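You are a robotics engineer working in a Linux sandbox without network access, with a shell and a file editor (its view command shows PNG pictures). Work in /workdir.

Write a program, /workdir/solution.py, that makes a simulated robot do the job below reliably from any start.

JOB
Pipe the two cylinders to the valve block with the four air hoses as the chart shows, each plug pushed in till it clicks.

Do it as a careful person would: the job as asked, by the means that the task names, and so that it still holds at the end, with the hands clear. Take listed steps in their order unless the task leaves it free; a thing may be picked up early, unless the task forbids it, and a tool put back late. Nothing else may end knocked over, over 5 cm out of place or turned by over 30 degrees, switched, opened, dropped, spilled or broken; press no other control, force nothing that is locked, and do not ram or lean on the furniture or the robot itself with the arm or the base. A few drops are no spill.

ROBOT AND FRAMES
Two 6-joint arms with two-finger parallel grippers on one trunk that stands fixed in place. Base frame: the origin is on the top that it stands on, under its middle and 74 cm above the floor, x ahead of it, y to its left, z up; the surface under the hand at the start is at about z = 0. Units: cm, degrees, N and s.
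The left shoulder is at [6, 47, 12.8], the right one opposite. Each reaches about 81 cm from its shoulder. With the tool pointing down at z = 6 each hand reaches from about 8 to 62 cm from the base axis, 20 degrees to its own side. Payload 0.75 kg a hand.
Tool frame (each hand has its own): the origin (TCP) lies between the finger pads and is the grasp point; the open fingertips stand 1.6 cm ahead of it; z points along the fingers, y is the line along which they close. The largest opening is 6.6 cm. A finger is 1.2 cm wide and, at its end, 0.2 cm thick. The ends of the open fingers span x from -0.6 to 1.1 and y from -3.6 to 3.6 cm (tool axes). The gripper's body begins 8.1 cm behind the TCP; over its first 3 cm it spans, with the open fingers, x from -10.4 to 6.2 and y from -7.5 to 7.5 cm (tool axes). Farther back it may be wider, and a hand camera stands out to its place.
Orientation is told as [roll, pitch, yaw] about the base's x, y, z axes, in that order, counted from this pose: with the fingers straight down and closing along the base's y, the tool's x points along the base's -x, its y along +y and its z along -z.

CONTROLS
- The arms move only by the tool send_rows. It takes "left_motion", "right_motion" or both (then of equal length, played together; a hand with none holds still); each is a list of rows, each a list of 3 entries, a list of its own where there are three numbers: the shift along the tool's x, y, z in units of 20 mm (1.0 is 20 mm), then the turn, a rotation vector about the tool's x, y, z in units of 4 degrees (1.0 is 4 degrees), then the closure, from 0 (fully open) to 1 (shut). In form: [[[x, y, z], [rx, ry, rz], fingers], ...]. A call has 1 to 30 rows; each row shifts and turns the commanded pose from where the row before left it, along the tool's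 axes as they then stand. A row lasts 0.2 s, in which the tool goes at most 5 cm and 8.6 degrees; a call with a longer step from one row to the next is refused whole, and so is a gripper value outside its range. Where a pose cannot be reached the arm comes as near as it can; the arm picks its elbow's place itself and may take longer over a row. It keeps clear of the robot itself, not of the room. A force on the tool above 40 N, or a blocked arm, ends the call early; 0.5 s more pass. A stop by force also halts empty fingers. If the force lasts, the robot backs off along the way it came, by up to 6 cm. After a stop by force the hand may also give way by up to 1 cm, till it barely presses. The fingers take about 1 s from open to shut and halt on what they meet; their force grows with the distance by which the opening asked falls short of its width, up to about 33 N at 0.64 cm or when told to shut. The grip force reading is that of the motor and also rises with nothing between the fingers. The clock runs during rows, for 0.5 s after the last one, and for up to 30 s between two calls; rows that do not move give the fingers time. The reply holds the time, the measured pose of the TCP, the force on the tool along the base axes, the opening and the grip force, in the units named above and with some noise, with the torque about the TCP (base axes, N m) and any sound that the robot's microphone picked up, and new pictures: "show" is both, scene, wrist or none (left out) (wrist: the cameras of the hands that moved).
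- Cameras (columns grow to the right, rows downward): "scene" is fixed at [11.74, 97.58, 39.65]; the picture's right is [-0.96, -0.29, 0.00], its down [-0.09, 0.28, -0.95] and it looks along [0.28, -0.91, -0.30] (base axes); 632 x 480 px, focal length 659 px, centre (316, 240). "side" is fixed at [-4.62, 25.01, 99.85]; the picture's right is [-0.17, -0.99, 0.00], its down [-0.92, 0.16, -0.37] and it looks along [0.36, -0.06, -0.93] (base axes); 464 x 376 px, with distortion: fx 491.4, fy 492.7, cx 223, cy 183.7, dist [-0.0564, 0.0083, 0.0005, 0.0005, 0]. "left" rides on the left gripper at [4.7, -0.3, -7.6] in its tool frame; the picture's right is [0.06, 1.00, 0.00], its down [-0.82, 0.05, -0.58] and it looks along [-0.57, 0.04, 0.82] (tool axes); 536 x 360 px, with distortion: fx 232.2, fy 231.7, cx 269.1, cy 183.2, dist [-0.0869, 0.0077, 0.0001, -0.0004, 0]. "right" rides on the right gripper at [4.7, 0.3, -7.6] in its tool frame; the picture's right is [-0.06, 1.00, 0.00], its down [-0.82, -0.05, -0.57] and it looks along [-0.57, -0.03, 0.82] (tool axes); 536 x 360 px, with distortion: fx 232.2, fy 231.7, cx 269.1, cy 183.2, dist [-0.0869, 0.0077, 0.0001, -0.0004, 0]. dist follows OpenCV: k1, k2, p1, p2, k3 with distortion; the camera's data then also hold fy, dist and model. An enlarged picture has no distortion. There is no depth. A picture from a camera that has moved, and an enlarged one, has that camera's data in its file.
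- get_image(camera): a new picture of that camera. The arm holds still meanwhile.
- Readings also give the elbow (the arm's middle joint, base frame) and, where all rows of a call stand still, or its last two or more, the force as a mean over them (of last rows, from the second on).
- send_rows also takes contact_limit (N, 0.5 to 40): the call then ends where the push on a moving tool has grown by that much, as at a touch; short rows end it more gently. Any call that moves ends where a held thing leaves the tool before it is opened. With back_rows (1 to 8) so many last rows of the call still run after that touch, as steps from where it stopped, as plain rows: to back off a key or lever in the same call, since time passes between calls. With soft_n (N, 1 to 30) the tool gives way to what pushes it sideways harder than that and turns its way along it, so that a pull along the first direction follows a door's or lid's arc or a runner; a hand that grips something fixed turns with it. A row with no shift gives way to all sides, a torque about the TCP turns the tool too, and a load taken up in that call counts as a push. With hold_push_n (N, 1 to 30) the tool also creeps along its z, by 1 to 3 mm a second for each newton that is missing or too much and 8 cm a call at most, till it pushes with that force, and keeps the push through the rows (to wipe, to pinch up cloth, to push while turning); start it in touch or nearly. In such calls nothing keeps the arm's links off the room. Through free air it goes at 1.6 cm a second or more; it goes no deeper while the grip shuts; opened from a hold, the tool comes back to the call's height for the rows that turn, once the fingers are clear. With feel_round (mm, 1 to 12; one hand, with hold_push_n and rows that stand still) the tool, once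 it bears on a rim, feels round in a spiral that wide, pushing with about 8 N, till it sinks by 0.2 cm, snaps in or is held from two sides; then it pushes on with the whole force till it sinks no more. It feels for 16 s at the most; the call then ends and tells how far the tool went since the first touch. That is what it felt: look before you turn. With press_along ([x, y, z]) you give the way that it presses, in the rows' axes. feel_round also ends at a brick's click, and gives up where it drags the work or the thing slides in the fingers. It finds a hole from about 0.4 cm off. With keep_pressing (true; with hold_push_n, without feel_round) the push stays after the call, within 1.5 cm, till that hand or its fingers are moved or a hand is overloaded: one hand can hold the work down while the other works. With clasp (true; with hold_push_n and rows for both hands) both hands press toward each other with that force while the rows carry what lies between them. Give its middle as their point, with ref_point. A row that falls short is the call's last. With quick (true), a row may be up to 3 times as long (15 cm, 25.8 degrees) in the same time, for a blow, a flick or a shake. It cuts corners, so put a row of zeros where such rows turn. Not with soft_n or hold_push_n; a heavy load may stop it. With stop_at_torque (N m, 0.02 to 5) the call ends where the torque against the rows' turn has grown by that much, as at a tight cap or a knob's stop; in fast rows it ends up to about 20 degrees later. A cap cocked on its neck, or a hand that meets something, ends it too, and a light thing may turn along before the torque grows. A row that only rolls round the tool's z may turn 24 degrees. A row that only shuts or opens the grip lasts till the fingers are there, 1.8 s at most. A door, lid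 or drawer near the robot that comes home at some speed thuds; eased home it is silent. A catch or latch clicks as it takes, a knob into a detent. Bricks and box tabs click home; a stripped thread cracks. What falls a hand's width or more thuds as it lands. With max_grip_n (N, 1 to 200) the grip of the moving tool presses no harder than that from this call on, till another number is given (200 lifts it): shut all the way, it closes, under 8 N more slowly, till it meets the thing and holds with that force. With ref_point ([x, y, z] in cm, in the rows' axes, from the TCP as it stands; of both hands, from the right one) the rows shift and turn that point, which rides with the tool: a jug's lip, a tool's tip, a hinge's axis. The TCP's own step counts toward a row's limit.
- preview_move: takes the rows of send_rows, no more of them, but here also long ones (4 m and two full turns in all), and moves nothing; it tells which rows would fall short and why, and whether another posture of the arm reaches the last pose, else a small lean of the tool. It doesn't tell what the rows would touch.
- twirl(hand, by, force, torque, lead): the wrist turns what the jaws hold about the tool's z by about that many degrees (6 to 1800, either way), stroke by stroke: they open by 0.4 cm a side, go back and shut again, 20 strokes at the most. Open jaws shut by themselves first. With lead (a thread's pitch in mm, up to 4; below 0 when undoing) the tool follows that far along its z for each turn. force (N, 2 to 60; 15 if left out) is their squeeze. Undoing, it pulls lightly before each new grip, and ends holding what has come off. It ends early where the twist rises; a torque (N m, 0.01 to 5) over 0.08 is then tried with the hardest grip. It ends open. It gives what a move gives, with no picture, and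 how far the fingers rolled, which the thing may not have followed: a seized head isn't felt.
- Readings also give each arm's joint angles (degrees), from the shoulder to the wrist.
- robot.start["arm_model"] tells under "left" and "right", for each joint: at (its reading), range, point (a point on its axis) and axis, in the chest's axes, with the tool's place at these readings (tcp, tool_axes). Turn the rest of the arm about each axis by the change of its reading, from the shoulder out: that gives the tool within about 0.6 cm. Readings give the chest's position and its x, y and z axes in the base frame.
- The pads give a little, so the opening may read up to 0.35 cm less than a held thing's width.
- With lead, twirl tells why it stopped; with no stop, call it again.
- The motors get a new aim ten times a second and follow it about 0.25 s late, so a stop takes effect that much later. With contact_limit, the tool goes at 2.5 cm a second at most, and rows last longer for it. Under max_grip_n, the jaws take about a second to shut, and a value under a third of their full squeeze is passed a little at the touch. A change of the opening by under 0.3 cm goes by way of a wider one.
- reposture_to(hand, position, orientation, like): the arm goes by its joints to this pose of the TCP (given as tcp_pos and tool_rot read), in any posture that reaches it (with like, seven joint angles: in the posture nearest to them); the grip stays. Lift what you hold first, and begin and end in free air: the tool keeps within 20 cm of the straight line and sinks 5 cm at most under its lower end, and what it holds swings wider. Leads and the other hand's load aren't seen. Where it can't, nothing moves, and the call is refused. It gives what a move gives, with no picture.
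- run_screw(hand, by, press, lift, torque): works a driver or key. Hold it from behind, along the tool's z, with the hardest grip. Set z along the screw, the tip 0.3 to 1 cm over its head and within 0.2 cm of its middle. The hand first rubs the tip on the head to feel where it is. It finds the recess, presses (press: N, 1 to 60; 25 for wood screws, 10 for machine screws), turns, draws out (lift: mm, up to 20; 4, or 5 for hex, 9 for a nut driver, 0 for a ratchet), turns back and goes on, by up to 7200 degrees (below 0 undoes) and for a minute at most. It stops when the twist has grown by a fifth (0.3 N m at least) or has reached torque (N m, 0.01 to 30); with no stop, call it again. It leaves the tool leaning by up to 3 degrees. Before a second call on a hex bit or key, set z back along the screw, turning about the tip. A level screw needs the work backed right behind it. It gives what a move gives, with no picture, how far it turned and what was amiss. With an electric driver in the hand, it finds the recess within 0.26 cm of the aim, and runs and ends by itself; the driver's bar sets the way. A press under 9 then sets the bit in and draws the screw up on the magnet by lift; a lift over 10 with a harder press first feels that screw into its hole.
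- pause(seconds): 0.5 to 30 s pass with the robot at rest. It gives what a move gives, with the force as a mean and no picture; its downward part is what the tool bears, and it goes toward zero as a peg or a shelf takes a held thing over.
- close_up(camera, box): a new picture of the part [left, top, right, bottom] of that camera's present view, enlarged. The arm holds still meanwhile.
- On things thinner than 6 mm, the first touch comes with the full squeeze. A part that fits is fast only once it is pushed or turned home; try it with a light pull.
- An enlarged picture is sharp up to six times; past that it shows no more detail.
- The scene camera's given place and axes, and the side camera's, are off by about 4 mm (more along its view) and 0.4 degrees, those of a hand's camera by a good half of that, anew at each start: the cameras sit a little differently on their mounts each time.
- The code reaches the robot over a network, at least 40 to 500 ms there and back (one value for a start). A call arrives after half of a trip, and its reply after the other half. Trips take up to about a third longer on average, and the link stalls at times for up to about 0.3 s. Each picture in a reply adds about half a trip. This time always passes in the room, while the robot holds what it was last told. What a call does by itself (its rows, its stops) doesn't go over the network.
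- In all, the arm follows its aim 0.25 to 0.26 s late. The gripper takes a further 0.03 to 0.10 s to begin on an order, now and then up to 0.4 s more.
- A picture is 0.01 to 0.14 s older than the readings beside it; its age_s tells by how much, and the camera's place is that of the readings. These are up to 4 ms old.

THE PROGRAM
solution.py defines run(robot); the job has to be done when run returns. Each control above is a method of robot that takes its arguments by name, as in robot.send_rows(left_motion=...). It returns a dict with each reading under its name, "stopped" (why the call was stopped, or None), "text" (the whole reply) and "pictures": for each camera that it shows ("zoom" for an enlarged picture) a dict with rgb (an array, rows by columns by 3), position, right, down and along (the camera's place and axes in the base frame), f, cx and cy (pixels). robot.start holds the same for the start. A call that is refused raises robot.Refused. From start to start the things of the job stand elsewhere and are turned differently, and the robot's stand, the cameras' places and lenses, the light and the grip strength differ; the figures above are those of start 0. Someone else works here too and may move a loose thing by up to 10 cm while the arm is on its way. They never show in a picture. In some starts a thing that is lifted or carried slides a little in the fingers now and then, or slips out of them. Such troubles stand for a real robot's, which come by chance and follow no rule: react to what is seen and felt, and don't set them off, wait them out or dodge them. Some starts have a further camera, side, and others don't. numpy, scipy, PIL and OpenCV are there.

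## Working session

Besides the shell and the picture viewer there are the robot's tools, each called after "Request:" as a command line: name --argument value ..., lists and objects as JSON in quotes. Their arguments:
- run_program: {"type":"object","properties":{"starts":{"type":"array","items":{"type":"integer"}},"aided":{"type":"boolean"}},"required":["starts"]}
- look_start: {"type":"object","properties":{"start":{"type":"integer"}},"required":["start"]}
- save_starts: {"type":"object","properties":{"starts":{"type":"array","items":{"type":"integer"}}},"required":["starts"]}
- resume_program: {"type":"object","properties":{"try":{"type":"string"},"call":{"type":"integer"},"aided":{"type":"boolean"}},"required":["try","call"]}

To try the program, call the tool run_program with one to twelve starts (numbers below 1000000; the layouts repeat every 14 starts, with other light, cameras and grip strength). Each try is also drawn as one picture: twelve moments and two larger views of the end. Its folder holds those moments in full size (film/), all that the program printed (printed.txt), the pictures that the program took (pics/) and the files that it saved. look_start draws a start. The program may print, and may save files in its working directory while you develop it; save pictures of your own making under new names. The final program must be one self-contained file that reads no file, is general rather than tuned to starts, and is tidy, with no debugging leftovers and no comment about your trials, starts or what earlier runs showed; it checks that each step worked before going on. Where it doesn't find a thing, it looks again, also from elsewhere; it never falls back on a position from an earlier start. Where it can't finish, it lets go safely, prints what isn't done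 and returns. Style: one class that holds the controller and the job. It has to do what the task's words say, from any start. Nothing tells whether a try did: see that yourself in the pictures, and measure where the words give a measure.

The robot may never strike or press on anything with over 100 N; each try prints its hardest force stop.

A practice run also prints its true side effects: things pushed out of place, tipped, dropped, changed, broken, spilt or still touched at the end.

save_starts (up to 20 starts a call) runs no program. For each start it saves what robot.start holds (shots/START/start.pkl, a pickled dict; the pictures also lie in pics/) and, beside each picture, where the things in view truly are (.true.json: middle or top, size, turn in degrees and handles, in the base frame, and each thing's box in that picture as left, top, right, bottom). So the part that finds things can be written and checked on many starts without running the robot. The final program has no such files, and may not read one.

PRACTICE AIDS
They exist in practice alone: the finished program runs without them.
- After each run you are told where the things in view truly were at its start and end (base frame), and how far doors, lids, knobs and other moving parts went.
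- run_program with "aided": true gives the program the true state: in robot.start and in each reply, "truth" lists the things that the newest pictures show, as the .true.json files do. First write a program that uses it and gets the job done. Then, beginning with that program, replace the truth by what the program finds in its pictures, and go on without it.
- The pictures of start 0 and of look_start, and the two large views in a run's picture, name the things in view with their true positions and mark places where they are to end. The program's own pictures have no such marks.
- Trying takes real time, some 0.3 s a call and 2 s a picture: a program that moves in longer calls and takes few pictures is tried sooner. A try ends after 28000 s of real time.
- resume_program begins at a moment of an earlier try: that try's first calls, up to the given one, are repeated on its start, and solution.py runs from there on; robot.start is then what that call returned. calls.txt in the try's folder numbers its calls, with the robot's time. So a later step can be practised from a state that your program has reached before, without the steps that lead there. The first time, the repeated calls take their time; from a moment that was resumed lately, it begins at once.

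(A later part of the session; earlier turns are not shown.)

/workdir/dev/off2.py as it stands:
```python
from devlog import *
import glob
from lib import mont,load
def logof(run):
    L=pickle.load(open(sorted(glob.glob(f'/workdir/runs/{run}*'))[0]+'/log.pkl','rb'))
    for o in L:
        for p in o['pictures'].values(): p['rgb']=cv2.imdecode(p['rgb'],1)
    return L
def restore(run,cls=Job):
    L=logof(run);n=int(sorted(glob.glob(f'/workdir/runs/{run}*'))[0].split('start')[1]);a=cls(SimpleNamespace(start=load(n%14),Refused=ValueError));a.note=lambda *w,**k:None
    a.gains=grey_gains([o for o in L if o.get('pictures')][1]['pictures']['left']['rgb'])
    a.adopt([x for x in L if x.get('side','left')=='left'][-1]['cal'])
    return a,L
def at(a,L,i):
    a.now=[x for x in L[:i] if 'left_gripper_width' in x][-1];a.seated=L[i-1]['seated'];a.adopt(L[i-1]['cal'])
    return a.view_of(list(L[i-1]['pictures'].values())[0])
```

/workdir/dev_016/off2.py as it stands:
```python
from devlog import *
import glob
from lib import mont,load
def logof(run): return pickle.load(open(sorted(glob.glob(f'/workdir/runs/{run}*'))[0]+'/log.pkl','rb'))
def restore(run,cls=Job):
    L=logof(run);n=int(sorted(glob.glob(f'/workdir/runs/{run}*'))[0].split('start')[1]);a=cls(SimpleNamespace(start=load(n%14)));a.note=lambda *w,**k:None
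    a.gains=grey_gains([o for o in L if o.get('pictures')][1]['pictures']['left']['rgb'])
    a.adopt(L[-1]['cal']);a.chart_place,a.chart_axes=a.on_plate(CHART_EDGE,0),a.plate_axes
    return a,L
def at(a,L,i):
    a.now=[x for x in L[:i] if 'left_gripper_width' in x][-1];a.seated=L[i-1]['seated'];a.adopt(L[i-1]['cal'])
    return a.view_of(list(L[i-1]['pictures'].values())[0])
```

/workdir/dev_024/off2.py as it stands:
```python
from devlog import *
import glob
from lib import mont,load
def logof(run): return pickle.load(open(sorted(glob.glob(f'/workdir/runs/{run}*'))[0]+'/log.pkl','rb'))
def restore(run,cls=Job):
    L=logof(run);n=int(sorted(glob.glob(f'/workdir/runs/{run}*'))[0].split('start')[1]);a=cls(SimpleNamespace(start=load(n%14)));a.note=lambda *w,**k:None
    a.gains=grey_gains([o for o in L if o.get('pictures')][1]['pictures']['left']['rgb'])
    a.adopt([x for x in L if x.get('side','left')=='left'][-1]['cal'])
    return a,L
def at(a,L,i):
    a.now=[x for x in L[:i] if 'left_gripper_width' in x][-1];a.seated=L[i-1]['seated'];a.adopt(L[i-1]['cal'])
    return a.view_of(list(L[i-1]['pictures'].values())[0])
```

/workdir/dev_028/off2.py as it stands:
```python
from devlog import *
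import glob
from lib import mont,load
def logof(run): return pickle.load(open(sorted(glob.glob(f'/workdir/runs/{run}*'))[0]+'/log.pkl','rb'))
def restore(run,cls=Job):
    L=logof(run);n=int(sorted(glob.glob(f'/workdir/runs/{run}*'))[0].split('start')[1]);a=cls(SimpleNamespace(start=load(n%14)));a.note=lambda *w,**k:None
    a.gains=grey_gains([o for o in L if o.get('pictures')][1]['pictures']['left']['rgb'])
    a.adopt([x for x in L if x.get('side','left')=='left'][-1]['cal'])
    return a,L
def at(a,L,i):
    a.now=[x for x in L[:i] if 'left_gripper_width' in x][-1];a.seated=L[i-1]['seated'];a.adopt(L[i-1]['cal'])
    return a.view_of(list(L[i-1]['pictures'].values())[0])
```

```bash
cd /workdir; ls runs | tail -8; for k in 108 52; do echo == $k; grep -v "^ *[0-9]* *[0-9.]* *send_rows" runs/045_start$k/trace.txt | grep -E "haul|TROUBLE|catch|hold|traced|stuck|edge" | cut -c1-220; done
```

```text
043_start110
043_start111
044_start108
045_start103
045_start108
045_start52
045_start66
045_start80
== 108
    > traced [25.    0.05  0.  ] 28.3
    > edge red 1.2 1.9915805685388894 25.99033991206525
22 look_for_catch<free_hose 36.1 [19.02  6.11 21.16] F [-6.0, 3.2, -2.8] w 6.59   
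23 PIC look_for_catch<free_hose ('blue', array([19.7, 10.8,  0.6]), 90)  
    > traced [25.1  -0.45  0.3 ] 11.6
    > traced [25.1  -0.25  0.2 ] 11.6
    > catch 1.1 [-0.16  7.36  0.3 ]
    > hold [22.87 -8.27  0.3 ] [ 0.04 -1.   -0.  ] 1.518
34 hold_chart<draw_out 61.3 [ 25.37 -27.07  17.29] F [-5.4, -3.3, 1.3] w 6.61 R  
35 hold_chart<draw_out 63.4 [ 29.61 -26.9    9.05] F [-7.4, -1.8, 1.6] w 6.61 R  
36 hold_chart<draw_out 65.6 [ 30.37 -17.7    8.98] F [-9.8, -4.3, 2.8] w 6.61 R  
37 hold_chart<draw_out 67.3 [ 30.   -17.04   9.61] F [3.5, 1.9, 3.1] w 0.33 R  
38 lead<hold_chart 68.3 [ 30.01 -17.04   9.61] F [3.1, 1.5, 4.2] w 0.33 R  
    > haul 0.0 -0.1 0.21 0.33 [ 30.01 -17.04   9.61] [3.1 1.5 4.2] [ 3.98  3.29  0.95  0.08 -0.14  2.24]
39 haul<draw_out 69.4 [19.79 19.65  3.25] F [6.6, -2.9, -0.9] w 0.21   
    > haul 1.8 4.1 0.21 0.33 [ 30.02 -17.05   9.61] [2.9 0.2 3.7] [ 3.97  3.26  0.96  0.15 -0.15  2.29]
40 haul<draw_out 70.8 [19.7  21.26  3.47] F [7.3, -4.3, -1.0] w 0.21   
41 PIC shot<haul ('yellow', array([18.8, 28. ,  0.7]), 90) [([64.7, 15.5, 13.3], -88.0)] 
    > haul 3.4 5.6 0.21 0.33 [ 30.02 -17.05   9.6 ] [-0.3 -0.3  4. ] [ 3.97  3.25  0.93  0.24 -0.16  2.21]
42 haul<draw_out 72.5 [19.45 22.61  3.69] F [7.3, -6.3, -2.1] w 0.21   
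    > haul 4.8 7.6 0.21 0.32 [ 29.58 -16.51   9.6 ] [-1.3  1.   3.4] [ 4.54  3.34  0.75  0.32 -0.11  2.19]
43 haul<draw_out 73.8 [19.09 24.1   3.48] F [8.2, -7.7, -1.5] w 0.21   
    > haul 6.3 9.2 0.21 0.29 [ 28.87 -15.68   9.59] [-0.7  4.   4. ] [ 5.43  3.5   0.4   0.46 -0.06  1.96]
44 haul<draw_out 75.2 [18.88 25.57  3.69] F [8.3, -9.4, -3.2] w 0.21   
    > haul 7.8 10.8 0.21 0.29 [ 28.25 -14.91   9.6 ] [-1.7  5.1  4.3] [ 6.21  3.21  0.97  0.32 -0.12  2.27]
45 haul<draw_out 76.6 [18.52 26.89  3.58] F [8.1, -11.4, -2.6] w 0.21   
46 PIC shot<haul ('yellow', array([18.8, 28. ,  0.7]), 90) [([62.1, 18.3, 13.3], -88.0)] 
    > haul 9.2 12.8 0.21 0.3 [ 27.64 -14.23   9.58] [-1.9  7.9  3.3] [ 6.94  3.31  0.72  0.41 -0.12  2.1 ]
47 haul<draw_out 78.3 [18.67 28.48  3.56] F [7.9, -12.3, -2.7] w 0.21   
    > haul 10.7 13.6 0.21 0.26 [ 27.15 -13.71   9.64] [-2.1  7.9  4.1] [ 7.53  3.53  0.36  0.59 -0.06  1.89]
48 haul<draw_out 79.4 [18.23 29.84  3.66] F [9.0, -14.5, -3.2] w 0.21   
    > haul 12.1 16.0 0.21 0.26 [ 26.55 -13.01   9.7 ] [-2.4 10.1  3.8] [ 8.27  3.37  0.69  0.66 -0.09  2.09]
49 haul<draw_out 80.6 [18.   31.03  3.53] F [8.5, -16.3, -2.6] w 0.21   
    > haul 13.3 17.6 0.21 0.26 [ 26.27 -12.7    9.75] [-3.7 11.1  4.8] [ 8.61  3.27  0.89  0.78 -0.14  2.21]
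50 haul<draw_out 81.8 [17.85 31.89  3.55] F [8.9, -16.4, -2.2] w 0.21   
51 PIC shot<haul ('yellow', array([18.8, 28. ,  0.7]), 90) [([60.3, 20.0, 14.1], -88.0)] 
    > haul 14.2 17.8 0.21 0.26 [ 25.93 -12.35   9.79] [-4.5 11.8  4.7] [ 9.    3.34  0.77  0.86 -0.16  2.13]
52 haul<draw_out 83.3 [17.67 32.84  3.6 ] F [9.5, -17.8, -1.9] w 0.21   
    > haul 15.2 19.3 0.21 0.26 [ 25.73 -12.15   9.82] [-4.1 12.4  5.1] [ 9.23  3.42  0.69  0.88 -0.14  2.01]
53 haul<draw_out 84.2 [17.56 33.55  3.57] F [8.6, -18.3, -1.1] w 0.21   
    > haul 15.9 19.6 0.21 0.26 [ 25.6  -11.99   9.84] [-2.9 13.1  5.6] [ 9.39  3.34  0.89  0.8  -0.15  2.16]
54 haul<draw_out 85.6 [14.99 34.49  3.83] F [9.6, -16.8, -2.7] w 0.21   
    > haul 17.3 18.4 0.21 0.27 [ 25.28 -11.7    9.88] [-4.1 11.9  5.9] [ 9.72  3.41  0.78  0.85 -0.22  2.1 ]
55 haul<draw_out 87.1 [17.01 35.99  3.49] F [-0.7, -16.4, 0.5] w 0.21   
56 PIC shot<haul ('red', array([11. , 39.4,  1. ]), 74) [([59.5, 20.6, 14.4], -87.0)] 
    > haul 18.4 15.9 0.21 0.26 [ 25.25 -11.68   9.88] [-2.  14.7  4.6] [ 9.73  3.35  0.95  0.69 -0.29  2.17]
57 haul<draw_out 88.7 [16.81 37.35  3.32] F [8.0, -18.6, -2.6] w 0.21   
    > haul 19.8 19.8 0.21 0.26 [ 25.12 -11.52   9.87] [-2.3 14.3  4.6] [ 9.91  3.36  0.94  0.66 -0.21  2.2 ]
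58 haul<draw_out 89.6 [16.91 37.76  3.5 ] F [8.3, -19.8, -2.1] w 0.21   
    > haul 20.2 21.0 0.21 0.25 [ 25.09 -11.5    9.88] [-2.5 14.3  4.9] [ 9.95  3.44  0.8   0.7  -0.19  2.12]
59 haul<draw_out 91.0 [14.35 38.22  3.89] F [9.6, -18.0, -2.2] w 0.21   
    > haul 21.1 19.5 0.21 0.26 [ 24.75 -11.19   9.89] [-2.5 14.4  6.8] [10.3   3.49  0.68  0.79 -0.24  2.02]
60 haul<draw_out 91.9 [13.86 39.57  3.57] F [8.8, -16.0, -2.2] w 0.21   
61 PIC shot<haul ('red', array([11.3, 43.4, -2.7]), 20) [([58.8, 21.1, 14.5], -87.0)] 
    > haul 22.5 17.4 0.21 0.27 [ 24.74 -11.18   9.89] [-2.9 14.   5.8] [10.3   3.37  0.93  0.68 -0.32  2.18]
62 haul<draw_out 93.7 [16.06 40.9   3.48] F [0.0, -18.3, -0.3] w 0.21   
    > haul 23.4 17.9 0.21 0.27 [ 24.72 -11.16   9.89] [-3.2 15.8  4.4] [10.34  3.53  0.64  0.74 -0.21  1.94]
63 haul<draw_out 94.8 [15.99 42.49  3.57] F [-0.3, -17.3, 0.3] w 0.21   
    > haul 25.0 16.9 0.21 0.26 [ 24.73 -11.16   9.86] [-3.  14.9  4.4] [10.33  3.46  0.76  0.64 -0.21  2.03]
64 haul<draw_out 96.0 [15.68 43.66  3.37] F [8.7, -16.8, -1.8] w 0.21   
    > haul 26.2 18.2 0.21 0.26 [ 24.84 -11.27   9.85] [-4.3 13.5  4.7] [10.2   3.43  0.83  0.54 -0.23  2.12]
65 haul<draw_out 97.2 [15.74 44.44  3.62] F [8.7, -19.5, -2.4] w 0.21   
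66 PIC shot<haul ('red', array([13.7, 49.7, -2.5]), 20) [([59.2, 21.1, 14.4], -88.0)] 
    > haul 26.9 20.8 0.21 0.26 [ 24.78 -11.18   9.87] [-4.4 16.   5.4] [10.3   3.47  0.8   0.58 -0.13  2.11]
67 haul<draw_out 98.5 [15.3  45.7   3.67] F [4.4, -17.2, 0.4] w 0.21   
    > haul 28.3 17.7 0.21 0.26 [ 24.77 -11.18   9.88] [-3.8 13.6  4.5] [10.31  3.52  0.71  0.6  -0.13  2.07]
68 haul<draw_out 99.6 [15.3  46.43  3.47] F [8.2, -16.9, -1.6] w 0.17   
    > haul 29.0 18.2 0.17 0.26 [ 24.67 -11.08   9.88] [-2.8 16.   4.3] [10.43  3.52  0.68  0.69 -0.12  1.99]
69 haul<draw_out 101.0 [15.35 46.85  3.4 ] F [0.0, -1.0, 0.3] w 0.17  stopped in row 2 (left hand): the arm was blocked; the commanded pose is now the measured  
    > TROUBLE stopped in row 2 (left hand): the arm was blocked; the commanded pose is now the measured one
79 look_for_catch<free_hose 121.9 [19.55  6.12 20.71] F [-6.2, 3.0, -2.7] w 6.62   
80 PIC look_for_catch<free_hose ('blue', array([19.9, 12. ,  0.7]), 90) [([62.0, 22.0, 13.3], -84.0)] 
    > traced [24.5  0.6  5. ] 10.2
    > traced [24.3  2.4  5.7] 12.8
    > catch 1.14 [-0.16 19.92  0.3 ]
    > hold [18.98 37.18  0.3 ] [ 0.03  1.   -0.  ] 0.0
91 hold_chart<draw_out 141.6 [ 27.   -23.76  16.72] F [-7.6, -3.4, 1.0] w 6.59 R  
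92 hold_chart<draw_out 143.5 [ 31.22 -24.07   9.29] F [-9.0, -3.6, 1.6] w 6.59 R  
93 hold_chart<draw_out 144.5 [ 31.23 -24.08   9.28] F [-4.8, -2.2, 2.3] w 6.59 R  
94 hold_chart<draw_out 146.2 [ 31.26 -24.05   8.96] F [-9.4, -2.3, 1.9] w 0.0 R  
    > TROUBLE the chart could not be held
104 look_for_catch<free_hose 164.7 [18.15  5.83 20.92] F [-6.2, 3.2, -3.4] w 6.59   
105 PIC look_for_catch<free_hose ('blue', array([19.9, 12. ,  0.7]), 90) [([62.0, 22.1, 13.3], -85.0)] 
    > traced [24.05  4.8   5.6 ] 9.7
    > traced [23.9   6.35  5.6 ] 12.2
    > catch 1.02 [-0.32 15.92  0.3 ]
    > hold [17.71 36.86  0.3 ] [-0.07  1.   -0.  ] 0.0
    > TROUBLE the hose could not be taken
119 look_for_catch<free_hose 186.4 [17.92  6.13 21.16] F [-6.2, 3.9, -2.3] w 6.59   
120 PIC look_for_catch<free_hose ('blue', array([19.9, 12. ,  0.7]), 90) [([62.0, 22.1, 13.3], -85.0)] 
    > traced [23.9  6.4  5.4] 11.8
    > traced [23.9  6.4  5.4] 11.8
    > catch 1.05 [-0.24 15.76  0.3 ]
    > hold [18.44 37.07  0.3 ] [-0.05  1.   -0.  ] 0.0
    > TROUBLE the hose could not be taken
133 look_for_catch<free_hose 207.4 [17.73  5.87 20.8 ] F [-5.8, 3.4, -3.0] w 6.58   
134 PIC look_for_catch<free_hose ('blue', array([19.9, 12. ,  0.7]), 90) [([62.0, 22.1, 13.3], -85.0)] 
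    > traced [23.9   6.25  5.6 ] 12.3
    > traced [23.9   6.25  5.6 ] 12.3
    > catch 1.09 [-0.16 15.92  0.3 ]
stuck ['red']
== 52
    > traced [25.    0.05  0.  ] 35.0
    > edge red 1.2 1.8207952926244502 26.062948284661893
22 look_for_catch<free_hose 33.3 [18.84  5.94 21.05] F [-6.3, 3.6, -1.8] w 6.6   
23 PIC look_for_catch<free_hose ('blue', array([19.6, 10.8,  0.6]), 90)  
    > traced [25.   -0.05  0.  ] 16.3
    > traced [25.   -0.05  0.  ] 16.3
    > catch 1.09 [-0.16  7.2   0.3 ]
    > hold [22.79 -8.24  0.3 ] [ 0.05 -1.   -0.  ] 1.5261303479918047
34 hold_chart<draw_out 57.4 [ 25.19 -26.89  17.22] F [-5.5, -2.5, 1.0] w 6.62 R  
35 hold_chart<draw_out 59.5 [ 29.52 -26.95   9.05] F [-7.3, -1.7, 3.0] w 6.62 R  
36 hold_chart<draw_out 61.5 [ 30.19 -17.43   9.11] F [-9.7, -4.0, 1.9] w 6.62 R  
37 hold_chart<draw_out 63.1 [ 29.84 -16.85   9.37] F [-7.7, -3.4, 4.1] w 0.34 R  
38 lead<hold_chart 64.2 [ 29.92 -17.12   9.32] F [8.1, 8.2, 8.9] w 0.3 R  
    > haul 0.0 -0.4 0.14 0.3 [ 29.92 -17.12   9.32] [8.1 8.2 8.9] [ 3.77  3.66 -1.04  1.75 -0.19  0.1 ]
39 haul<draw_out 65.4 [19.94 19.88  3.14] F [6.2, -3.4, -1.9] w 0.14   
    > haul 1.9 4.5 0.14 0.3 [ 29.92 -17.14   9.31] [5.3 5.7 8.4] [ 3.77  3.8  -1.36  1.9  -0.14 -0.02]
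40 haul<draw_out 66.7 [19.78 21.34  3.56] F [6.1, -5.2, -2.2] w 0.14   
41 PIC shot<haul ('yellow', array([18.8, 28. ,  0.7]), 90)  
    > haul 3.4 6.3 0.14 0.3 [ 29.92 -17.15   9.31] [5.1 6.1 9. ] [ 3.76  3.82 -1.4   1.9  -0.15 -0.04]
42 haul<draw_out 68.2 [19.4  21.92  3.58] F [9.4, -10.6, -1.8] w 0.14   
    > haul 4.0 12.2 0.14 0.3 [ 29.81 -17.     9.32] [5.1 6.4 8.3] [ 3.91  3.86 -1.46  1.94 -0.1  -0.08]
43 haul<draw_out 69.4 [19.37 23.53  3.53] F [8.7, -10.0, -2.5] w 0.14   
    > haul 5.6 11.5 0.14 0.32 [ 29.46 -16.58   9.34] [3.  7.5 8. ] [ 4.35  3.83 -1.37  1.87 -0.15  0.01]
44 haul<draw_out 70.5 [19.09 25.07  3.58] F [9.1, -12.3, -1.9] w 0.16   
    > haul 7.1 13.8 0.16 0.32 [ 28.93 -15.93   9.31] [2.3 8.5 8.8] [ 5.02  3.73 -1.21  1.83 -0.17  0.08]
45 haul<draw_out 71.7 [18.88 26.23  3.6 ] F [9.0, -14.9, -2.9] w 0.16   
46 PIC shot<haul ('yellow', array([18.8, 28. ,  0.7]), 90) [([62.8, 17.2, 13.3], -87.0)] 
    > haul 8.3 16.4 0.16 0.31 [ 28.39 -15.3    9.33] [2.1 9.9 8.9] [ 5.71  3.97 -1.62  1.95 -0.02 -0.03]
47 haul<draw_out 73.0 [18.66 27.83  3.53] F [9.2, -14.6, -2.1] w 0.16   
    > haul 9.9 16.1 0.16 0.33 [ 27.84 -14.69   9.32] [ 1.5 10.8  8.5] [ 6.36  3.99 -1.69  1.95 -0.08 -0.07]
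48 haul<draw_out 74.0 [18.4  28.96  3.61] F [8.7, -16.1, -2.5] w 0.16   
    > haul 11.1 17.5 0.16 0.33 [ 27.36 -14.11   9.33] [ 0.9 12.7  8.7] [ 6.97  3.9  -1.49  1.89 -0.04  0.05]
49 haul<draw_out 75.1 [18.41 29.85  3.57] F [9.8, -17.6, -2.8] w 0.15   
    > haul 12.0 19.2 0.15 0.28 [ 27.21 -13.96   9.36] [ 0.2 12.5  8.4] [ 7.13  3.94 -1.55  1.95 -0.09  0.  ]
50 haul<draw_out 75.9 [18.26 30.6   3.55] F [9.0, -18.6, -2.5] w 0.15   
51 PIC shot<haul ('black', array([15.7, 29.7,  0.7]), 90) [([61.4, 18.6, 13.5], -87.0)] 
    > haul 12.7 20.0 0.15 0.3 [ 27.04 -13.79   9.36] [ 0.  13.6  9.5] [ 7.32  3.96 -1.59  1.96 -0.1  -0.02]
52 haul<draw_out 77.5 [15.75 31.72  3.77] F [10.9, -16.8, -2.5] w 0.17   
    > haul 14.3 18.6 0.17 0.29 [ 26.61 -13.35   9.45] [-2.5 12.8 10. ] [ 7.8   4.02 -1.61  2.02 -0.22 -0.01]
53 haul<draw_out 78.8 [17.66 33.04  3.66] F [0.2, -13.8, -0.8] w 0.17   
    > haul 15.2 13.6 0.17 0.29 [ 26.59 -13.32   9.44] [-1.6 14.   9.3] [ 7.83  4.02 -1.59  1.96 -0.18  0.04]
54 haul<draw_out 80.0 [17.67 33.74  3.4 ] F [9.9, -19.5, -2.9] w 0.17   
    > haul 15.9 21.0 0.17 0.3 [ 26.57 -13.3    9.45] [ 0.1 14.7  7.7] [ 7.85  4.07 -1.66  1.98 -0.16  0.  ]
55 haul<draw_out 80.8 [17.64 34.38  3.44] F [2.4, -16.8, -1.5] w 0.17   
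56 PIC shot<haul ('black', array([15.7, 29.7,  0.7]), 90) [([60.8, 19.0, 13.8], -86.0)] 
    > haul 16.6 16.9 0.17 0.3 [ 26.56 -13.3    9.47] [-0.1 14.1  8.1] [ 7.86  4.12 -1.74  1.99 -0.16 -0.02]
57 haul<draw_out 82.1 [17.22 36.1   3.71] F [8.0, -18.7, -3.4] w 0.17   
    > haul 18.3 19.9 0.17 0.3 [ 26.32 -13.01   9.49] [-1.3 14.7  9. ] [ 8.18  4.06 -1.62  2.03 -0.14  0.01]
58 haul<draw_out 83.0 [17.1  36.78  3.53] F [9.4, -18.6, -3.0] w 0.17   
    > haul 19.0 20.1 0.17 0.3 [ 26.32 -13.01   9.5 ] [-0.3 14.7  9.1] [ 8.18  4.08 -1.62  2.03 -0.14  0.02]
59 haul<draw_out 84.2 [14.62 37.95  3.65] F [9.4, -17.4, -2.6] w 0.17   
    > haul 20.6 18.9 0.17 0.31 [ 26.07 -12.76   9.51] [-2.5 13.2 10.1] [ 8.43  3.98 -1.41  1.89 -0.25  0.09]
60 haul<draw_out 85.5 [16.65 39.35  3.64] F [-1.0, -15.4, -0.2] w 0.17   
61 PIC shot<haul ('red', array([14.9, 44. , -2.4]), 23) [([60.1, 19.6, 13.9], -86.0)] 
    > haul 21.6 14.9 0.17 0.31 [ 26.05 -12.73   9.5 ] [ 0.2 15.7  7.8] [ 8.48  4.1  -1.64  1.95 -0.13 -0.03]
62 haul<draw_out 86.9 [16.62 39.97  3.38] F [8.6, -19.8, -2.3] w 0.17   
    > haul 22.2 21.1 0.17 0.31 [ 26.06 -12.73   9.5 ] [-1.9 15.7  9.3] [ 8.47  4.07 -1.57  1.93 -0.12  0.01]
63 haul<draw_out 87.8 [16.61 40.42  3.41] F [1.7, -19.9, -2.2] w 0.17   
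    > haul 22.7 19.9 0.17 0.28 [ 26.05 -12.72   9.5 ] [-0.9 16.1  8.5] [ 8.49  4.08 -1.6   1.94 -0.11 -0.01]
64 haul<draw_out 89.0 [13.83 41.07  3.78] F [10.6, -20.6, -2.7] w 0.17   
    > haul 23.8 22.3 0.17 0.34 [ 25.67 -12.34   9.5 ] [-2.1 17.  10. ] [ 8.92  4.18 -1.8   2.01 -0.11 -0.13]
65 haul<draw_out 89.9 [13.78 41.4   3.64] F [6.2, -20.9, 0.6] w 0.17   
66 PIC shot<haul ('red', array([12.2, 46. , -2.5]), 22) [([59.1, 20.1, 14.0], -84.0)] 
    > haul 24.1 21.7 0.17 0.34 [ 25.6  -12.28   9.49] [-1.2 17.2  9.8] [ 8.97  4.05 -1.54  1.88 -0.22  0.04]
67 haul<draw_out 90.9 [13.65 41.86  3.54] F [6.4, -19.3, 0.7] w 0.17   
    > haul 24.6 20.2 0.17 0.34 [ 25.59 -12.27   9.49] [-1.6 16.2  9. ] [ 8.98  4.06 -1.57  1.9  -0.21  0.02]
68 haul<draw_out 91.8 [12.98 44.07  3.46] F [9.1, -13.9, -2.7] w 0.17   
    > haul 26.9 15.4 0.17 0.34 [ 25.59 -12.27   9.47] [-0.9 15.   8.3] [ 9.    4.16 -1.78  1.94 -0.12 -0.09]
69 haul<draw_out 93.2 [15.75 45.39  3.52] F [0.3, -17.6, 0.2] w 0.17   
    > haul 27.7 17.3 0.17 0.32 [ 25.59 -12.27   9.47] [-1.5 16.5  9.1] [ 9.    4.16 -1.78  1.94 -0.12 -0.09]
70 haul<draw_out 94.3 [15.66 45.96  3.45] F [0.8, -21.3, 0.0] w 0.18   
71 PIC shot<haul ('red', array([14.3, 50.6, -2.7]), 22) [([59.5, 20.1, 13.9], -86.0)] 
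    > haul 28.3 21.1 0.18 0.32 [ 25.59 -12.27   9.47] [-1.2 16.5  8.3] [ 9.    4.16 -1.78  1.94 -0.12 -0.09]
72 haul<draw_out 95.4 [15.43 46.55  3.55] F [1.6, -19.6, -0.4] w 0.18   
    > haul 28.9 19.5 0.18 0.32 [ 25.59 -12.26   9.47] [ 0.  17.2  8.7] [ 9.01  4.14 -1.74  1.93 -0.11 -0.07]
73 haul<draw_out 96.6 [12.48 47.89  3.47] F [10.4, -17.0, -2.0] w 0.18   
    > haul 30.8 18.7 0.18 0.34 [ 25.48 -12.16   9.47] [-3.4 14.4  8.9] [ 9.11  4.07 -1.59  1.85 -0.18  0.03]
74 haul<draw_out 97.8 [15.04 49.33  3.67] F [0.0, -17.6, -0.1] w 0.18   
    > haul 31.7 17.3 0.18 0.31 [ 25.49 -12.16   9.46] [-2.2 16.8  8.5] [ 9.1   4.02 -1.52  1.83 -0.18  0.07]
75 haul<draw_out 98.9 [12.29 55.35  4.  ] F [-2.6, -0.9, 0.0] w 0.18   
76 PIC shot<haul ('red', array([10.1, 59.8, -1.8]), 27)  
    > haul 38.2 0.4 0.18 0.28 [ 30.07 -17.57   9.28] [-5.2 -3.2 10.3] [ 3.34  4.21 -2.03  1.56 -0.38 -0.16]
77 haul<draw_out 100.3 [13.51 57.57  3.54] F [-3.5, -1.7, 0.5] w 0.18   
    > haul 40.1 1.0 0.18 0.3 [ 30.07 -17.57   9.28] [-2.9  0.8 10.2] [ 3.34  4.21 -2.03  1.56 -0.38 -0.16]
78 haul<draw_out 101.7 [13.28 59.47  3.4 ] F [-1.2, -0.7, 1.1] w 0.18   
    > haul 42.0 0.5 0.18 0.3 [ 30.07 -17.57   9.28] [-3.7  0.8 10.3] [ 3.33  4.09 -1.81  1.52 -0.47 -0.06]
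90 look_for_catch<free_hose 131.9 [18.91  6.05 21.37] F [1.0, -1.7, -2.6] w 6.58   
91 PIC look_for_catch<free_hose ('blue', array([19.9, 11.8,  0.7]), 90) [([64.7, 15.8, 13.3], -92.0)] 
    > traced [26.55  0.9  -1.5 ] 13.0
    > traced [26.55  0.9  -1.5 ] 13.0
92 look_for_catch<free_hose 133.9 [20.5  14.3  21.11] F [7.9, -2.1, 2.8] w 6.58   
93 PIC look_for_catch<free_hose ('blue', array([19.9, 11.8,  0.7]), 90) [([64.7, 15.8, 13.3], -92.0)] 
    > traced [26.55  1.   -1.6 ] 19.6
    > traced [26.55  1.   -1.6 ] 19.6
stuck []
```

```bash
cd /workdir/dev; cat devlog.py; cat cmderr.py; cat hauls.py
```

```text
import sys,pickle,inspect,os
from p4_job import *
np.set_printoptions(precision=2,suppress=True,linewidth=170,legacy='1.25')
SKIP={'call','send','follow','line','shift','grip','nudge','travel','look','<lambda>','<genexpr>','<listcomp>'}
def overlay(v,fits,txt):
    im=np.clip((np.maximum(v.rgb,0)/255)**.7*255,0,255).astype(np.uint8).copy()
    for f in fits:
        for h in f.hulls: cv2.polylines(im,[(h*16).astype(np.int32)],True,(0,255,0),1,cv2.LINE_AA,4)
    cv2.putText(im,txt,(3,15),0,.5,(255,0,255),2);return im
def pack(o):
    o=dict(o);o['pictures']={k:dict(p,rgb=cv2.imencode('.jpg',p['rgb'],[cv2.IMWRITE_JPEG_QUALITY,98,cv2.IMWRITE_JPEG_SAMPLING_FACTOR,cv2.IMWRITE_JPEG_SAMPLING_FACTOR_444])[1]) for k,p in (o.get('pictures') or {}).items()};return o
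class Logged:
    MAXT=10;MAXC=800
    log=[];fits=[]
    def note(s,*w,view=None,fits=()):
        print('    >',*w)
        if w[0]=='TROUBLE':
            s.ntr=getattr(s,'ntr',0)+1
            if s.ntr>=s.MAXT: raise KeyboardInterrupt
        if view is not None: s.fits.append((len(s.log),w[0],cv2.imencode('.jpg',overlay(view,fits,f'{len(s.log)} {w[0]}')[...,::-1])[1]))
    def call(s,name,**k):
        st=[];f=sys._getframe(1)
        while f:
            if f.f_code.co_name not in SKIP and '/dev/' in f.f_code.co_filename: st.append(f.f_code.co_name)
            f=f.f_back
        if len(s.log)>s.MAXC: raise KeyboardInterrupt
        o=super().call(name,**k);o=dict(o);o['tag']='<'.join(st[:2]);o['call']=name;o['args']=k;o['cal']=s.calibration;o['seated']=dict(s.seated);o['chart']=s.chart;o['side']=s.side;s.log.append(o)
        ex=[l[:70] for l in o['text'].split('\n') if l.startswith(('heard','the left tool went'))]
        if 'left_tcp_pos' in o and name!='get_image':
            p,R=s.pose();print(len(s.log),o['tag'],o['time'],((p-s.origin)@s.plate_axes),'F',o[s.side+'_ft_force'],'w',o[s.side+'_gripper_width'],'R'*(s.side=='right'),(o['stopped'] or '')[:90],ex or '')
        else:
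            T=o.get('truth') or [];P=s.where(HELD_CENTRE);tr=[t for t in T if t['name'].endswith('plug') and 'hose' in t['name']]
            ch=[(t['centre'],t['yaw']) for t in T if t['name']=='air line chart' and (abs(t['yaw']+90)>.5 or abs(t['centre'][1]-15)>.3)]
            row=min((18.3,23.3,28.3),key=lambda r:abs(r-s.origin[0]));P=(P-s.origin)@s.plate_axes
            tr=sorted(((t['name'].split()[0],(np.array(t['centre'])-[row,15,0]).round(1),t['tilt']) for t in tr),key=lambda t:np.linalg.norm(t[1]-P))[:1]
            print(len(s.log),'PIC',o['tag'],*tr,ch or '',ex or '')
        return o
    def go(s):
        s.log.clear();s.fits.clear();out=sys.stdout;sys.stdout=open('trace.txt','w',buffering=1)
        try: s.run()
        except KeyboardInterrupt: print('ABORT')
        finally: sys.stdout=out;print(''.join([l[:150] for l in open('trace.txt') if any(w in l for w in('TROUBLE','DONE','ABORT','Not done'))][-6:]));pickle.dump([pack(o) for o in s.log],open('log.pkl','wb'));pickle.dump(s.fits,open('fits.pkl','wb'))
class X(Logged,Job): pass
from off2 import *
import sys
def rd(o,h): return np.array(o[h+'_tcp_pos']),Rotation.from_euler('xyz',o[h+'_tool_rot'],degrees=True).as_matrix()@FINGERS_DOWN
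for run in sys.argv[2:]:
    a,L=restore(run);print(run)
    arms={'left':a,'right':a.other};cmd={};prev=None
    for i,o in enumerate(L,1):
        if o['call']!='send_rows': continue
        for h in arms:
            rows=o['args'].get(h+'_motion',[])
            if prev is None: cmd[h]=rd(o,h);continue
            p,R=cmd[h]
            for d,r,g in rows: p=p+R@d*2;R=R@turn(r,4)
            cmd[h]=p,R
        prev=o
        if re.search(sys.argv[1],o['tag']) if (re:=__import__('re')) else 0:
            print(i,o['tag'][:12],*[f"{h[0]} {np.linalg.norm(cmd[h][0]-rd(o,h)[0]):.1f} {(arms[h].inverse(*cmd[h])-arms[h].inverse(*rd(o,h))).round(1)} F{np.round(o[h+'_ft_force'])}" for h in arms],(o['stopped'] or '')[:50])
        if o['stopped']: cmd={h:rd(o,h) for h in arms}
import sys,glob,re
for pre in sys.argv[1:]:
  for f in sorted(glob.glob(f'/workdir/runs/{pre}*/trace.txt')):
    t=open(f).read()
    if '> haul' not in t: continue
    n=int(f.split('start')[1].split('/')[0]);print('==',f.split('/')[3],'layout',n%14)
    row=[]
    for l in t.split('\n'):
        if l.startswith('    > haul'):
            w=l.split();row.append(f'{float(w[2]):.0f}:{float(w[3]):.0f}')
        elif re.match(r'    > (catch|hold|TROUBLE|edge)',l) or 'leave_chart' in l:
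            if row: print('   ',' '.join(row));row=[]
            if 'leave_chart' not in l: print(l[:110])
        if 'RESULT' in l: break
```

```bash
cd /workdir/dev; for k in 52 66 80 108; do python cmderr.py 'haul|lead' 045_start$k | cut -c1-220 | awk 'NR<4 || NR%3==0 || /stopped/' | head -24; done; python hauls.py 045
```

```text
045_start52
31 lead<relax l 0.4 [ 0.1 -0.6  0.6  0.4 -0.5 -0.2] F[-1.  0.  0.] r 0.3 [-0.2  0.3 -0.5  0.2 -0.1 -0.1] F[ 1. -0.  0.] 
38 lead<hold_ch l 0.3 [-0.1 -0.3  0.9 -0.1 -0.6 -0. ] F[-1.  0.  1.] r 6.0 [ 4.   4.1 -3.5  2.4 -0.7 -1. ] F[8. 8. 9.] 
42 haul<draw_ou l 2.3 [-2.5 -1.4  1.1 -0.8  0.2 -0.1] F[  9. -11.  -2.] r 6.1 [ 4.1  4.3 -3.9  2.6 -0.6 -1.2] F[5. 6. 8.] 
45 haul<draw_ou l 3.9 [-4.4 -1.4  1.2 -1.7  0.5  0.1] F[  9. -15.  -3.] r 8.1 [ 5.9  4.4 -4.1  2.6 -0.5 -1.1] F[ 2. 10.  9.] 
49 haul<draw_ou l 4.9 [-5.6 -1.3  1.2 -2.5  0.7  0.2] F[ 10. -18.  -3.] r 9.7 [ 7.3  4.4 -4.   2.6 -0.6 -1.1] F[ 0. 12.  8.] 
53 haul<draw_ou l 4.3 [-5.1  0.3  0.2 -2.3  0.9  0. ] F[  0. -14.  -1.] r 10.6 [ 8.   4.4 -4.   2.6 -0.7 -1.1] F[-2. 14.  9.] 
57 haul<draw_ou l 5.4 [-6.3 -1.1  1.1 -3.2  0.7  0.4] F[  8. -19.  -3.] r 11.0 [ 8.4  4.5 -4.1  2.7 -0.7 -1.1] F[-1. 15.  9.] 
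60 haul<draw_ou l 4.6 [-5.6  0.   0.3 -2.5  0.7  0.1] F[ -1. -15.  -0.] r 11.4 [ 8.7  4.5 -4.1  2.6 -0.6 -1.1] F[ 0. 16.  8.] 
64 haul<draw_ou l 5.5 [-6.8 -1.   0.9 -3.4  1.1  0.6] F[ 11. -21.  -3.] r 11.9 [ 9.1  4.6 -4.3  2.7 -0.6 -1.2] F[-2. 17. 10.] 
68 haul<draw_ou l 3.9 [-4.9 -1.1  0.6 -2.4  0.5 -0.1] F[  9. -14.  -3.] r 12.0 [ 9.2  4.6 -4.2  2.6 -0.6 -1.2] F[-1. 15.  8.] 
72 haul<draw_ou l 6.0 [-7.2  0.1 -0.2 -3.3  1.1  0.3] F[  2. -20.  -0.] r 12.0 [ 9.2  4.6 -4.2  2.6 -0.6 -1.2] F[ 0. 17.  9.] 
75 haul<draw_ou l 0.4 [-0.1 -0.  -0.3 -0.6  0.2  0.2] F[-3. -1.  0.] r 5.6 [ 3.5  4.6 -4.5  2.2 -0.9 -1.3] F[-5. -3. 10.] 
79 lead<relax l 0.8 [-0.1 -0.9  0.2 -0.8  0.3  0.2] F[ 1. -0. -2.] r 5.6 [ 3.5  4.5 -4.2  2.2 -1.  -1.1] F[-4. -1. 10.] 
045_start66
31 lead<relax l 0.5 [ 0.2 -0.7  0.5  0.1 -0.6 -0.2] F[-0.  0.  1.] r 0.4 [-0.3  0.4 -0.5  0.1 -0.3 -0.1] F[ 0.  0. -0.] 
38 lead<hold_ch l 0.3 [-0.1 -0.5  0.9 -0.1 -0.3 -0.4] F[-0.  0.  1.] r 6.1 [ 4.1  3.2 -1.4  1.4 -0.6  0.7] F[8. 9. 9.] 
42 haul<draw_ou l 2.3 [-2.3 -1.6  1.1 -1.3 -0.   0. ] F[ 9. -9. -3.] r 6.1 [ 4.1  3.3 -1.7  1.6 -0.5  0.6] F[5. 7. 9.] 
45 haul<draw_ou l 4.1 [-4.5 -1.5  1.3 -2.   0.3 -0. ] F[  9. -15.  -1.] r 7.9 [ 5.7  3.3 -1.7  1.6 -0.7  0.8] F[ 6. 12. 10.] 
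49 haul<draw_ou l 4.7 [-5.5 -1.2  0.7 -2.1  0.8 -0.5] F[ 10. -16.  -3.] r 9.3 [ 6.9  3.5 -2.   1.6 -0.8  0.5] F[ 3. 14. 10.] 
53 haul<draw_ou l 5.3 [-6.1 -1.   0.8 -2.9  1.   0.2] F[  8. -17.  -2.] r 9.9 [ 7.4  3.4 -1.7  1.6 -0.8  0.7] F[ 2. 14. 10.] 
57 haul<draw_ou l 4.5 [-5.4 -1.2  1.2 -2.6  0.8  0.2] F[ 10. -17.  -2.] r 10.4 [ 7.8  3.5 -1.9  1.6 -0.9  0.6] F[-1. 13. 10.] 
60 haul<draw_ou l 6.1 [-7.3 -1.4  1.  -3.2  0.5 -0.1] F[ 10. -20.  -2.] r 10.8 [ 8.1  3.6 -2.   1.7 -0.9  0.7] F[-1. 16.  9.] 
64 haul<draw_ou l 5.9 [-7.4  0.   0.1 -2.9  0.6  0.3] F[  1. -20.   0.] r 11.1 [ 8.4  3.7 -2.2  1.7 -0.9  0.5] F[ 0. 16. 10.] 
68 haul<draw_ou l 5.7 [-7.1 -0.9  0.7 -3.4  0.6  0.1] F[ 10. -20.  -2.] r 11.6 [ 8.8  3.7 -2.2  1.7 -0.9  0.6] F[-2. 15. 10.] 
72 haul<draw_ou l 6.3 [-7.6 -1.1  0.4 -3.1  0.7 -0.1] F[  9. -20.  -2.] r 11.7 [ 8.9  3.6 -2.   1.5 -0.9  0.7] F[-2. 16. 10.] 
75 haul<draw_ou l 0.8 [-0.5 -0.2 -0.6 -0.6 -0.1 -0.4] F[-4. -2.  0.] r 5.6 [ 3.5  3.7 -2.4  1.2 -1.1  0.5] F[-3. -0.  9.] 
045_start80
33 lead<relax l 0.5 [ 0.  -0.5  0.5  0.9 -0.8 -0.4] F[-1.  1.  1.] r 0.3 [ 0.2  0.3 -0.4 -0.1 -0.2  0.1] F[0. 0. 0.] 
40 lead<hold_ch l 0.2 [-0.  -0.2  0.5  0.  -0.2  0.1] F[-0.  0.  1.] r 6.0 [ 4.   3.9 -2.9  1.8 -0.5 -0.8] F[9. 8. 9.] 
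44 haul<draw_ou l 2.1 [-2.3 -0.9  0.3 -0.7  0.7 -0.2] F[ 8. -9. -3.] r 6.2 [ 4.2  3.9 -3.   1.8 -0.7 -0.8] F[5. 6. 7.] 
47 haul<draw_ou l 3.4 [-3.9 -1.2  1.2 -1.4  0.1  0.1] F[  7. -13.  -4.] r 8.6 [ 6.3  4.  -3.2  1.9 -0.7 -0.8] F[ 3. 11.  8.] 
51 haul<draw_ou l 4.9 [-5.8 -1.3  1.3 -2.3  0.5  0.1] F[  9. -16.  -2.] r 10.2 [ 7.7  4.  -3.1  1.9 -0.7 -0.7] F[-2. 11.  8.] 
55 haul<draw_ou l 5.3 [-6.3 -0.9  1.3 -2.7  0.5  0.3] F[  9. -19.  -3.] r 10.9 [ 8.2  4.  -3.1  1.9 -0.7 -0.7] F[-5. 12.  8.] 
59 haul<draw_ou l 5.2 [-6.4 -0.7  0.6 -2.5  0.7 -0.1] F[  8. -18.  -2.] r 11.2 [ 8.5  3.9 -2.9  1.8 -0.9 -0.6] F[-5. 12.  9.] 
62 haul<draw_ou l 5.0 [-6.3 -1.   1.2 -2.7  0.7  0.1] F[ 10. -19.  -3.] r 11.9 [ 9.1  4.1 -3.   1.8 -0.9 -0.6] F[-5. 13.  9.] 
66 haul<draw_ou l 4.5 [-5.6  0.2  0.5 -2.4  0.3 -0.3] F[  3. -16.   1.] r 11.9 [ 9.1  4.  -2.8  1.6 -0.8 -0.6] F[-4. 12.  8.] 
70 haul<draw_ou l 5.5 [-6.9 -1.   0.8 -3.3  0.5  0.1] F[ 11. -18.  -4.] r 12.3 [ 9.4  4.  -2.8  1.6 -0.9 -0.5] F[-5. 13.  9.] 
74 haul<draw_ou l 5.7 [-6.9  0.1 -0.3 -3.   0.5  0.2] F[  1. -20.   1.] r 12.3 [ 9.4  3.9 -2.7  1.6 -0.9 -0.5] F[-3. 14.  9.] 
77 haul<draw_ou l 0.8 [-0.2 -1.4  0.9 -1.2 -0.4  0.5] F[ 5.  1. -2.] r 5.6 [ 3.5  4.1 -3.2  1.4 -1.  -0.8] F[-4. -1.  9.] 
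81 lead<relax l 0.4 [-0.2 -0.3 -0.1 -0.5 -0.  -0.1] F[-3. -1. -0.] r 5.6 [ 3.5  4.1 -3.2  1.4 -1.  -0.7] F[-2. -1.  8.] 
045_start108
31 lead<relax l 0.5 [ 0.  -0.6  0.4  0.6 -0.3 -0.4] F[-3.  3.  0.] r 0.3 [-0.1  0.5 -0.6  0.   0.  -0.1] F[0. 1. 0.] 
38 lead<hold_ch l 0.2 [-0.2  0.   0.  -0.2  0.2 -0.3] F[-0.  0.  1.] r 6.5 [ 4.3  4.2 -2.6  0.8 -0.4  0.3] F[3. 2. 4.] 
42 haul<draw_ou l 1.7 [-1.8 -1.3  0.7 -0.6 -0.  -0.3] F[ 7. -6. -2.] r 7.1 [ 4.9  4.3 -2.8  1.  -0.4  0.3] F[-1.  1.  3.] 
45 haul<draw_ou l 3.2 [-3.8 -0.8  0.2 -1.4  0.4 -0.5] F[  8. -11.  -3.] r 9.8 [ 7.3  4.3 -2.9  1.1 -0.4  0.2] F[-2.  8.  3.] 
49 haul<draw_ou l 4.6 [-5.4 -1.   0.9 -2.4  0.7  0.1] F[  8. -16.  -3.] r 11.8 [ 9.   4.2 -2.7  1.5 -0.4  0.3] F[-4. 11.  5.] 
53 haul<draw_ou l 5.5 [-6.5 -0.9  0.9 -2.9  0.8 -0. ] F[  9. -18.  -1.] r 12.8 [ 9.7  4.3 -2.7  1.5 -0.4  0.3] F[-3. 13.  6.] 
57 haul<draw_ou l 5.5 [-6.6 -1.   0.4 -2.7  1.  -0.1] F[  8. -19.  -3.] r 13.4 [10.3  4.3 -2.7  1.4 -0.5  0.3] F[-2. 14.  5.] 
60 haul<draw_ou l 4.6 [-6.  -0.8  0.5 -2.5  0.9 -0.4] F[  9. -16.  -2.] r 13.9 [10.7  4.3 -2.7  1.4 -0.6  0.3] F[-3. 14.  6.] 
64 haul<draw_ou l 5.6 [-6.7 -1.   0.3 -3.1  0.5 -0.2] F[  9. -17.  -2.] r 13.7 [10.6  4.4 -2.8  1.3 -0.5  0.2] F[-4. 14.  5.] 
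68 haul<draw_ou l 6.0 [-7.3 -0.7  0.  -3.2  0.8 -0.1] F[  8. -17.  -2.] r 14.0 [10.8  4.5 -2.9  1.4 -0.4  0.1] F[-3. 16.  4.] 
69 haul<draw_ou l 6.8 [-8.3 -0.8 -0.2 -3.3  1.2 -0.6] F[ 0. -1.  0.] r 14.6 [11.3  4.5 -2.8  1.  -0.4  1. ] F[-1. -1. -2.] stopped in row 2 (left hand): the arm was blocked;
76 lead<relax l 0.0 [-0.   0.  -0.1 -0.   0.1 -0.3] F[ 1.  0. -0.] r 0.6 [-1.7  2.  -2.2  1.1  2.  -0.8] F[3. 1. 2.] 
101 lead<relax l 0.3 [ 0.3 -0.2 -0.2  0.2 -0.   0.1] F[ 1.  0. -1.] r 16.6 [-37.1  16.8 -13.7   1.   -0.5 -34.6] F[3. 0. 3.] 
128 lead<relax l 0.3 [ 0.2 -0.  -0.2  0.1 -0.4  0.1] F[-4. -0. -1.] r 16.6 [-36.9  17.1 -14.1   0.8  -0.6 -34.5] F[ 1. -0.  0.] 
== 045_start103 layout 5
    > edge blue 0.84 4.05131890687928 -26.40331910321801
    > catch 1.15 [ -0.16 -18.96   0.3 ]
    > hold [23.9  -3.63  0.3 ] [ 0.07  1.   -0.  ] 3.822
    0:6 2:10 3:15 4:18 5:18 6:20 7:18 9:14 12:6 14:6 16:5
    > catch 1.03 [ -0.4  -15.12   0.3 ]
    > hold [24.6  -3.41  0.3 ] [0.87 0.5  0.  ] 3.822
    0:0 2:10 4:-9 6:-10 8:10 10:8 12:7 14:8
    > catch 1.13 [-0.16 -2.    0.3 ]
    > hold [14.44 -8.7   0.3 ] [-0.77  0.64  0.  ] 1.9680000000000002
    0:-3 2:-9 4:11 6:-9 8:11 10:-10 12:12 14:-9 16:-7 18:11 20:10 22:9 24:7 26:6 28:6
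    > catch 0.96 [-0.16 -0.96  0.3 ]
    > TROUBLE the hose could not be taken
    > catch 0.98 [-0.16 -0.88  0.3 ]
== 045_start108 layout 10
    > edge red 1.2 1.9915805685388894 25.99033991206525
    > catch 1.1 [-0.16  7.36  0.3 ]
    > hold [22.87 -8.27  0.3 ] [ 0.04 -1.   -0.  ] 1.518
    0:-0 2:4 3:6 5:8 6:9 8:11 9:13 11:14 12:16 13:18 14:18 15:19 16:20 17:18 18:16 20:20 20:21 21:20 22:17 23:18 25:17 26:18 27:21 28:18 29:18
    > TROUBLE stopped in row 2 (left hand): the arm was blocked; the commanded pose is now the measured one
    > catch 1.14 [-0.16 19.92  0.3 ]
    > hold [18.98 37.18  0.3 ] [ 0.03  1.   -0.  ] 0.0
    > TROUBLE the chart could not be held
    > catch 1.02 [-0.32 15.92  0.3 ]
    > hold [17.71 36.86  0.3 ] [-0.07  1.   -0.  ] 0.0
    > TROUBLE the hose could not be taken
    > catch 1.05 [-0.24 15.76  0.3 ]
    > hold [18.44 37.07  0.3 ] [-0.05  1.   -0.  ] 0.0
    > TROUBLE the hose could not be taken
    > catch 1.09 [-0.16 15.92  0.3 ]
== 045_start52 layout 10
    > edge red 1.2 1.8207952926244502 26.062948284661893
    > catch 1.09 [-0.16  7.2   0.3 ]
    > hold [22.79 -8.24  0.3 ] [ 0.05 -1.   -0.  ] 1.5261303479918047
    0:-0 2:4 3:6 4:12 6:12 7:14 8:16 10:16 11:18 12:19 13:20 14:19 15:14 16:21 17:17 18:20 19:20 21:19 22:15 22:21 23:20 24:22 24:22 25:20 27:15 28:17 28:21 29:20 31:19 32:17 38:0 40:1 42:0
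== 045_start66 layout 10
    > edge red 1.19 1.9608898207819456 25.97732080325694
    > catch 1.09 [-0.16  7.28  0.3 ]
    > hold [22.77 -8.16  0.3 ] [ 0.03 -1.    0.  ] 1.6820653406370203
    0:-0 2:3 4:5 4:10 5:12 7:13 8:16 10:18 11:19 12:17 13:18 14:19 14:18 15:20 16:20 17:18 18:15 20:20 20:21 22:17 23:18 24:20 24:22 25:20 26:22 26:19 28:17 28:21 35:-1 37:1 38:2
== 045_start80 layout 10
    > edge red 1.19 1.8644253492215175 25.952689796399977
    > catch 1.11 [-0.16  7.44  0.3 ]
    > hold [22.8  -8.23  0.3 ] [ 0.07 -1.    0.  ] 1.2876901565261034
    0:-0 2:4 3:6 4:10 6:10 7:14 9:14 10:15 12:17 13:18 14:19 15:20 15:20 17:18 18:16 19:19 20:21 21:19 22:21 23:15 25:13 27:16 27:21 28:20 29:20 30:18 32:17 32:20 33:21 34:21 39:0 41:2 43:2
```

```bash
cd /workdir/runs; grep -l "arm was blocked" */trace.txt | while read f; do echo "== $f"; grep -B3 -m2 "F .*arm was blocked" $f | cut -c1-170; done | tail -120
```

```text
== 032_start0/trace.txt
63 PIC run<go ('blue', array([19.9, 12.4,  0.6]), 90) [([57.3, 20.0, 13.4], -92.0)] 
64 PIC shot<run ('blue', array([19.9, 12.4,  0.6]), 90) [([57.3, 20.0, 13.4], -92.0)] 
       [[51.9, 47.5, 0.7], [45.0, 12.4, 0.7], [57.3, 20.0, 13.4]] [-92.0] [52.78, 1.18, 9.08] [0.4, 11.7, 14.9] [2.0, -21.0, -2.2] 0.34
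65 run<go 95.0 [23.9  16.34  2.02] F [-4.3, 2.1, -0.7] w 0.29  stopped in row 6 (left hand): the arm was blocked; the commanded pose is now the measured  
== 039_start33/trace.txt
456 close_in<find_plug 738.6 [14.35  9.08  8.85] F [-5.0, 3.8, -1.0] w 6.62   
457 PIC close_in<find_plug ('black', array([16.4, 14. ,  0.9]), 79) [([54.2, 40.8, 13.3], -107.0)] 
    > near 0.8 [41.65 19.67  0.65] [ 0.56 -0.83  0.  ]
458 close_in<find_plug 744.8 [16.95  5.91  9.46] F [-3.6, 2.5, 0.6] w 6.62  stopped in row 23 (left hand): the arm was blocked (hand on something outside); the comman 
== 041_start52/trace.txt
    > haul 35.8 20.6 0.2 0.35
68 haul<draw_out 102.2 [14.   53.23  3.53] F [-0.1, -22.1, -0.1] w 0.2   
    > haul 35.9 21.6 0.2 0.35
69 haul<draw_out 103.0 [14.05 53.27  3.45] F [1.1, 0.8, -1.3] w 0.19  stopped in row 1 (left hand): the arm was blocked; the commanded pose is now the measured  
== 045_start108/trace.txt
    > haul 28.3 17.7 0.21 0.26 [ 24.77 -11.18   9.88] [-3.8 13.6  4.5] [10.31  3.52  0.71  0.6  -0.13  2.07]
68 haul<draw_out 99.6 [15.3  46.43  3.47] F [8.2, -16.9, -1.6] w 0.17   
    > haul 29.0 18.2 0.17 0.26 [ 24.67 -11.08   9.88] [-2.8 16.   4.3] [10.43  3.52  0.68  0.69 -0.12  1.99]
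69 haul<draw_out 101.0 [15.35 46.85  3.4 ] F [0.0, -1.0, 0.3] w 0.17  stopped in row 2 (left hand): the arm was blocked; the commanded pose is now the measured  
```

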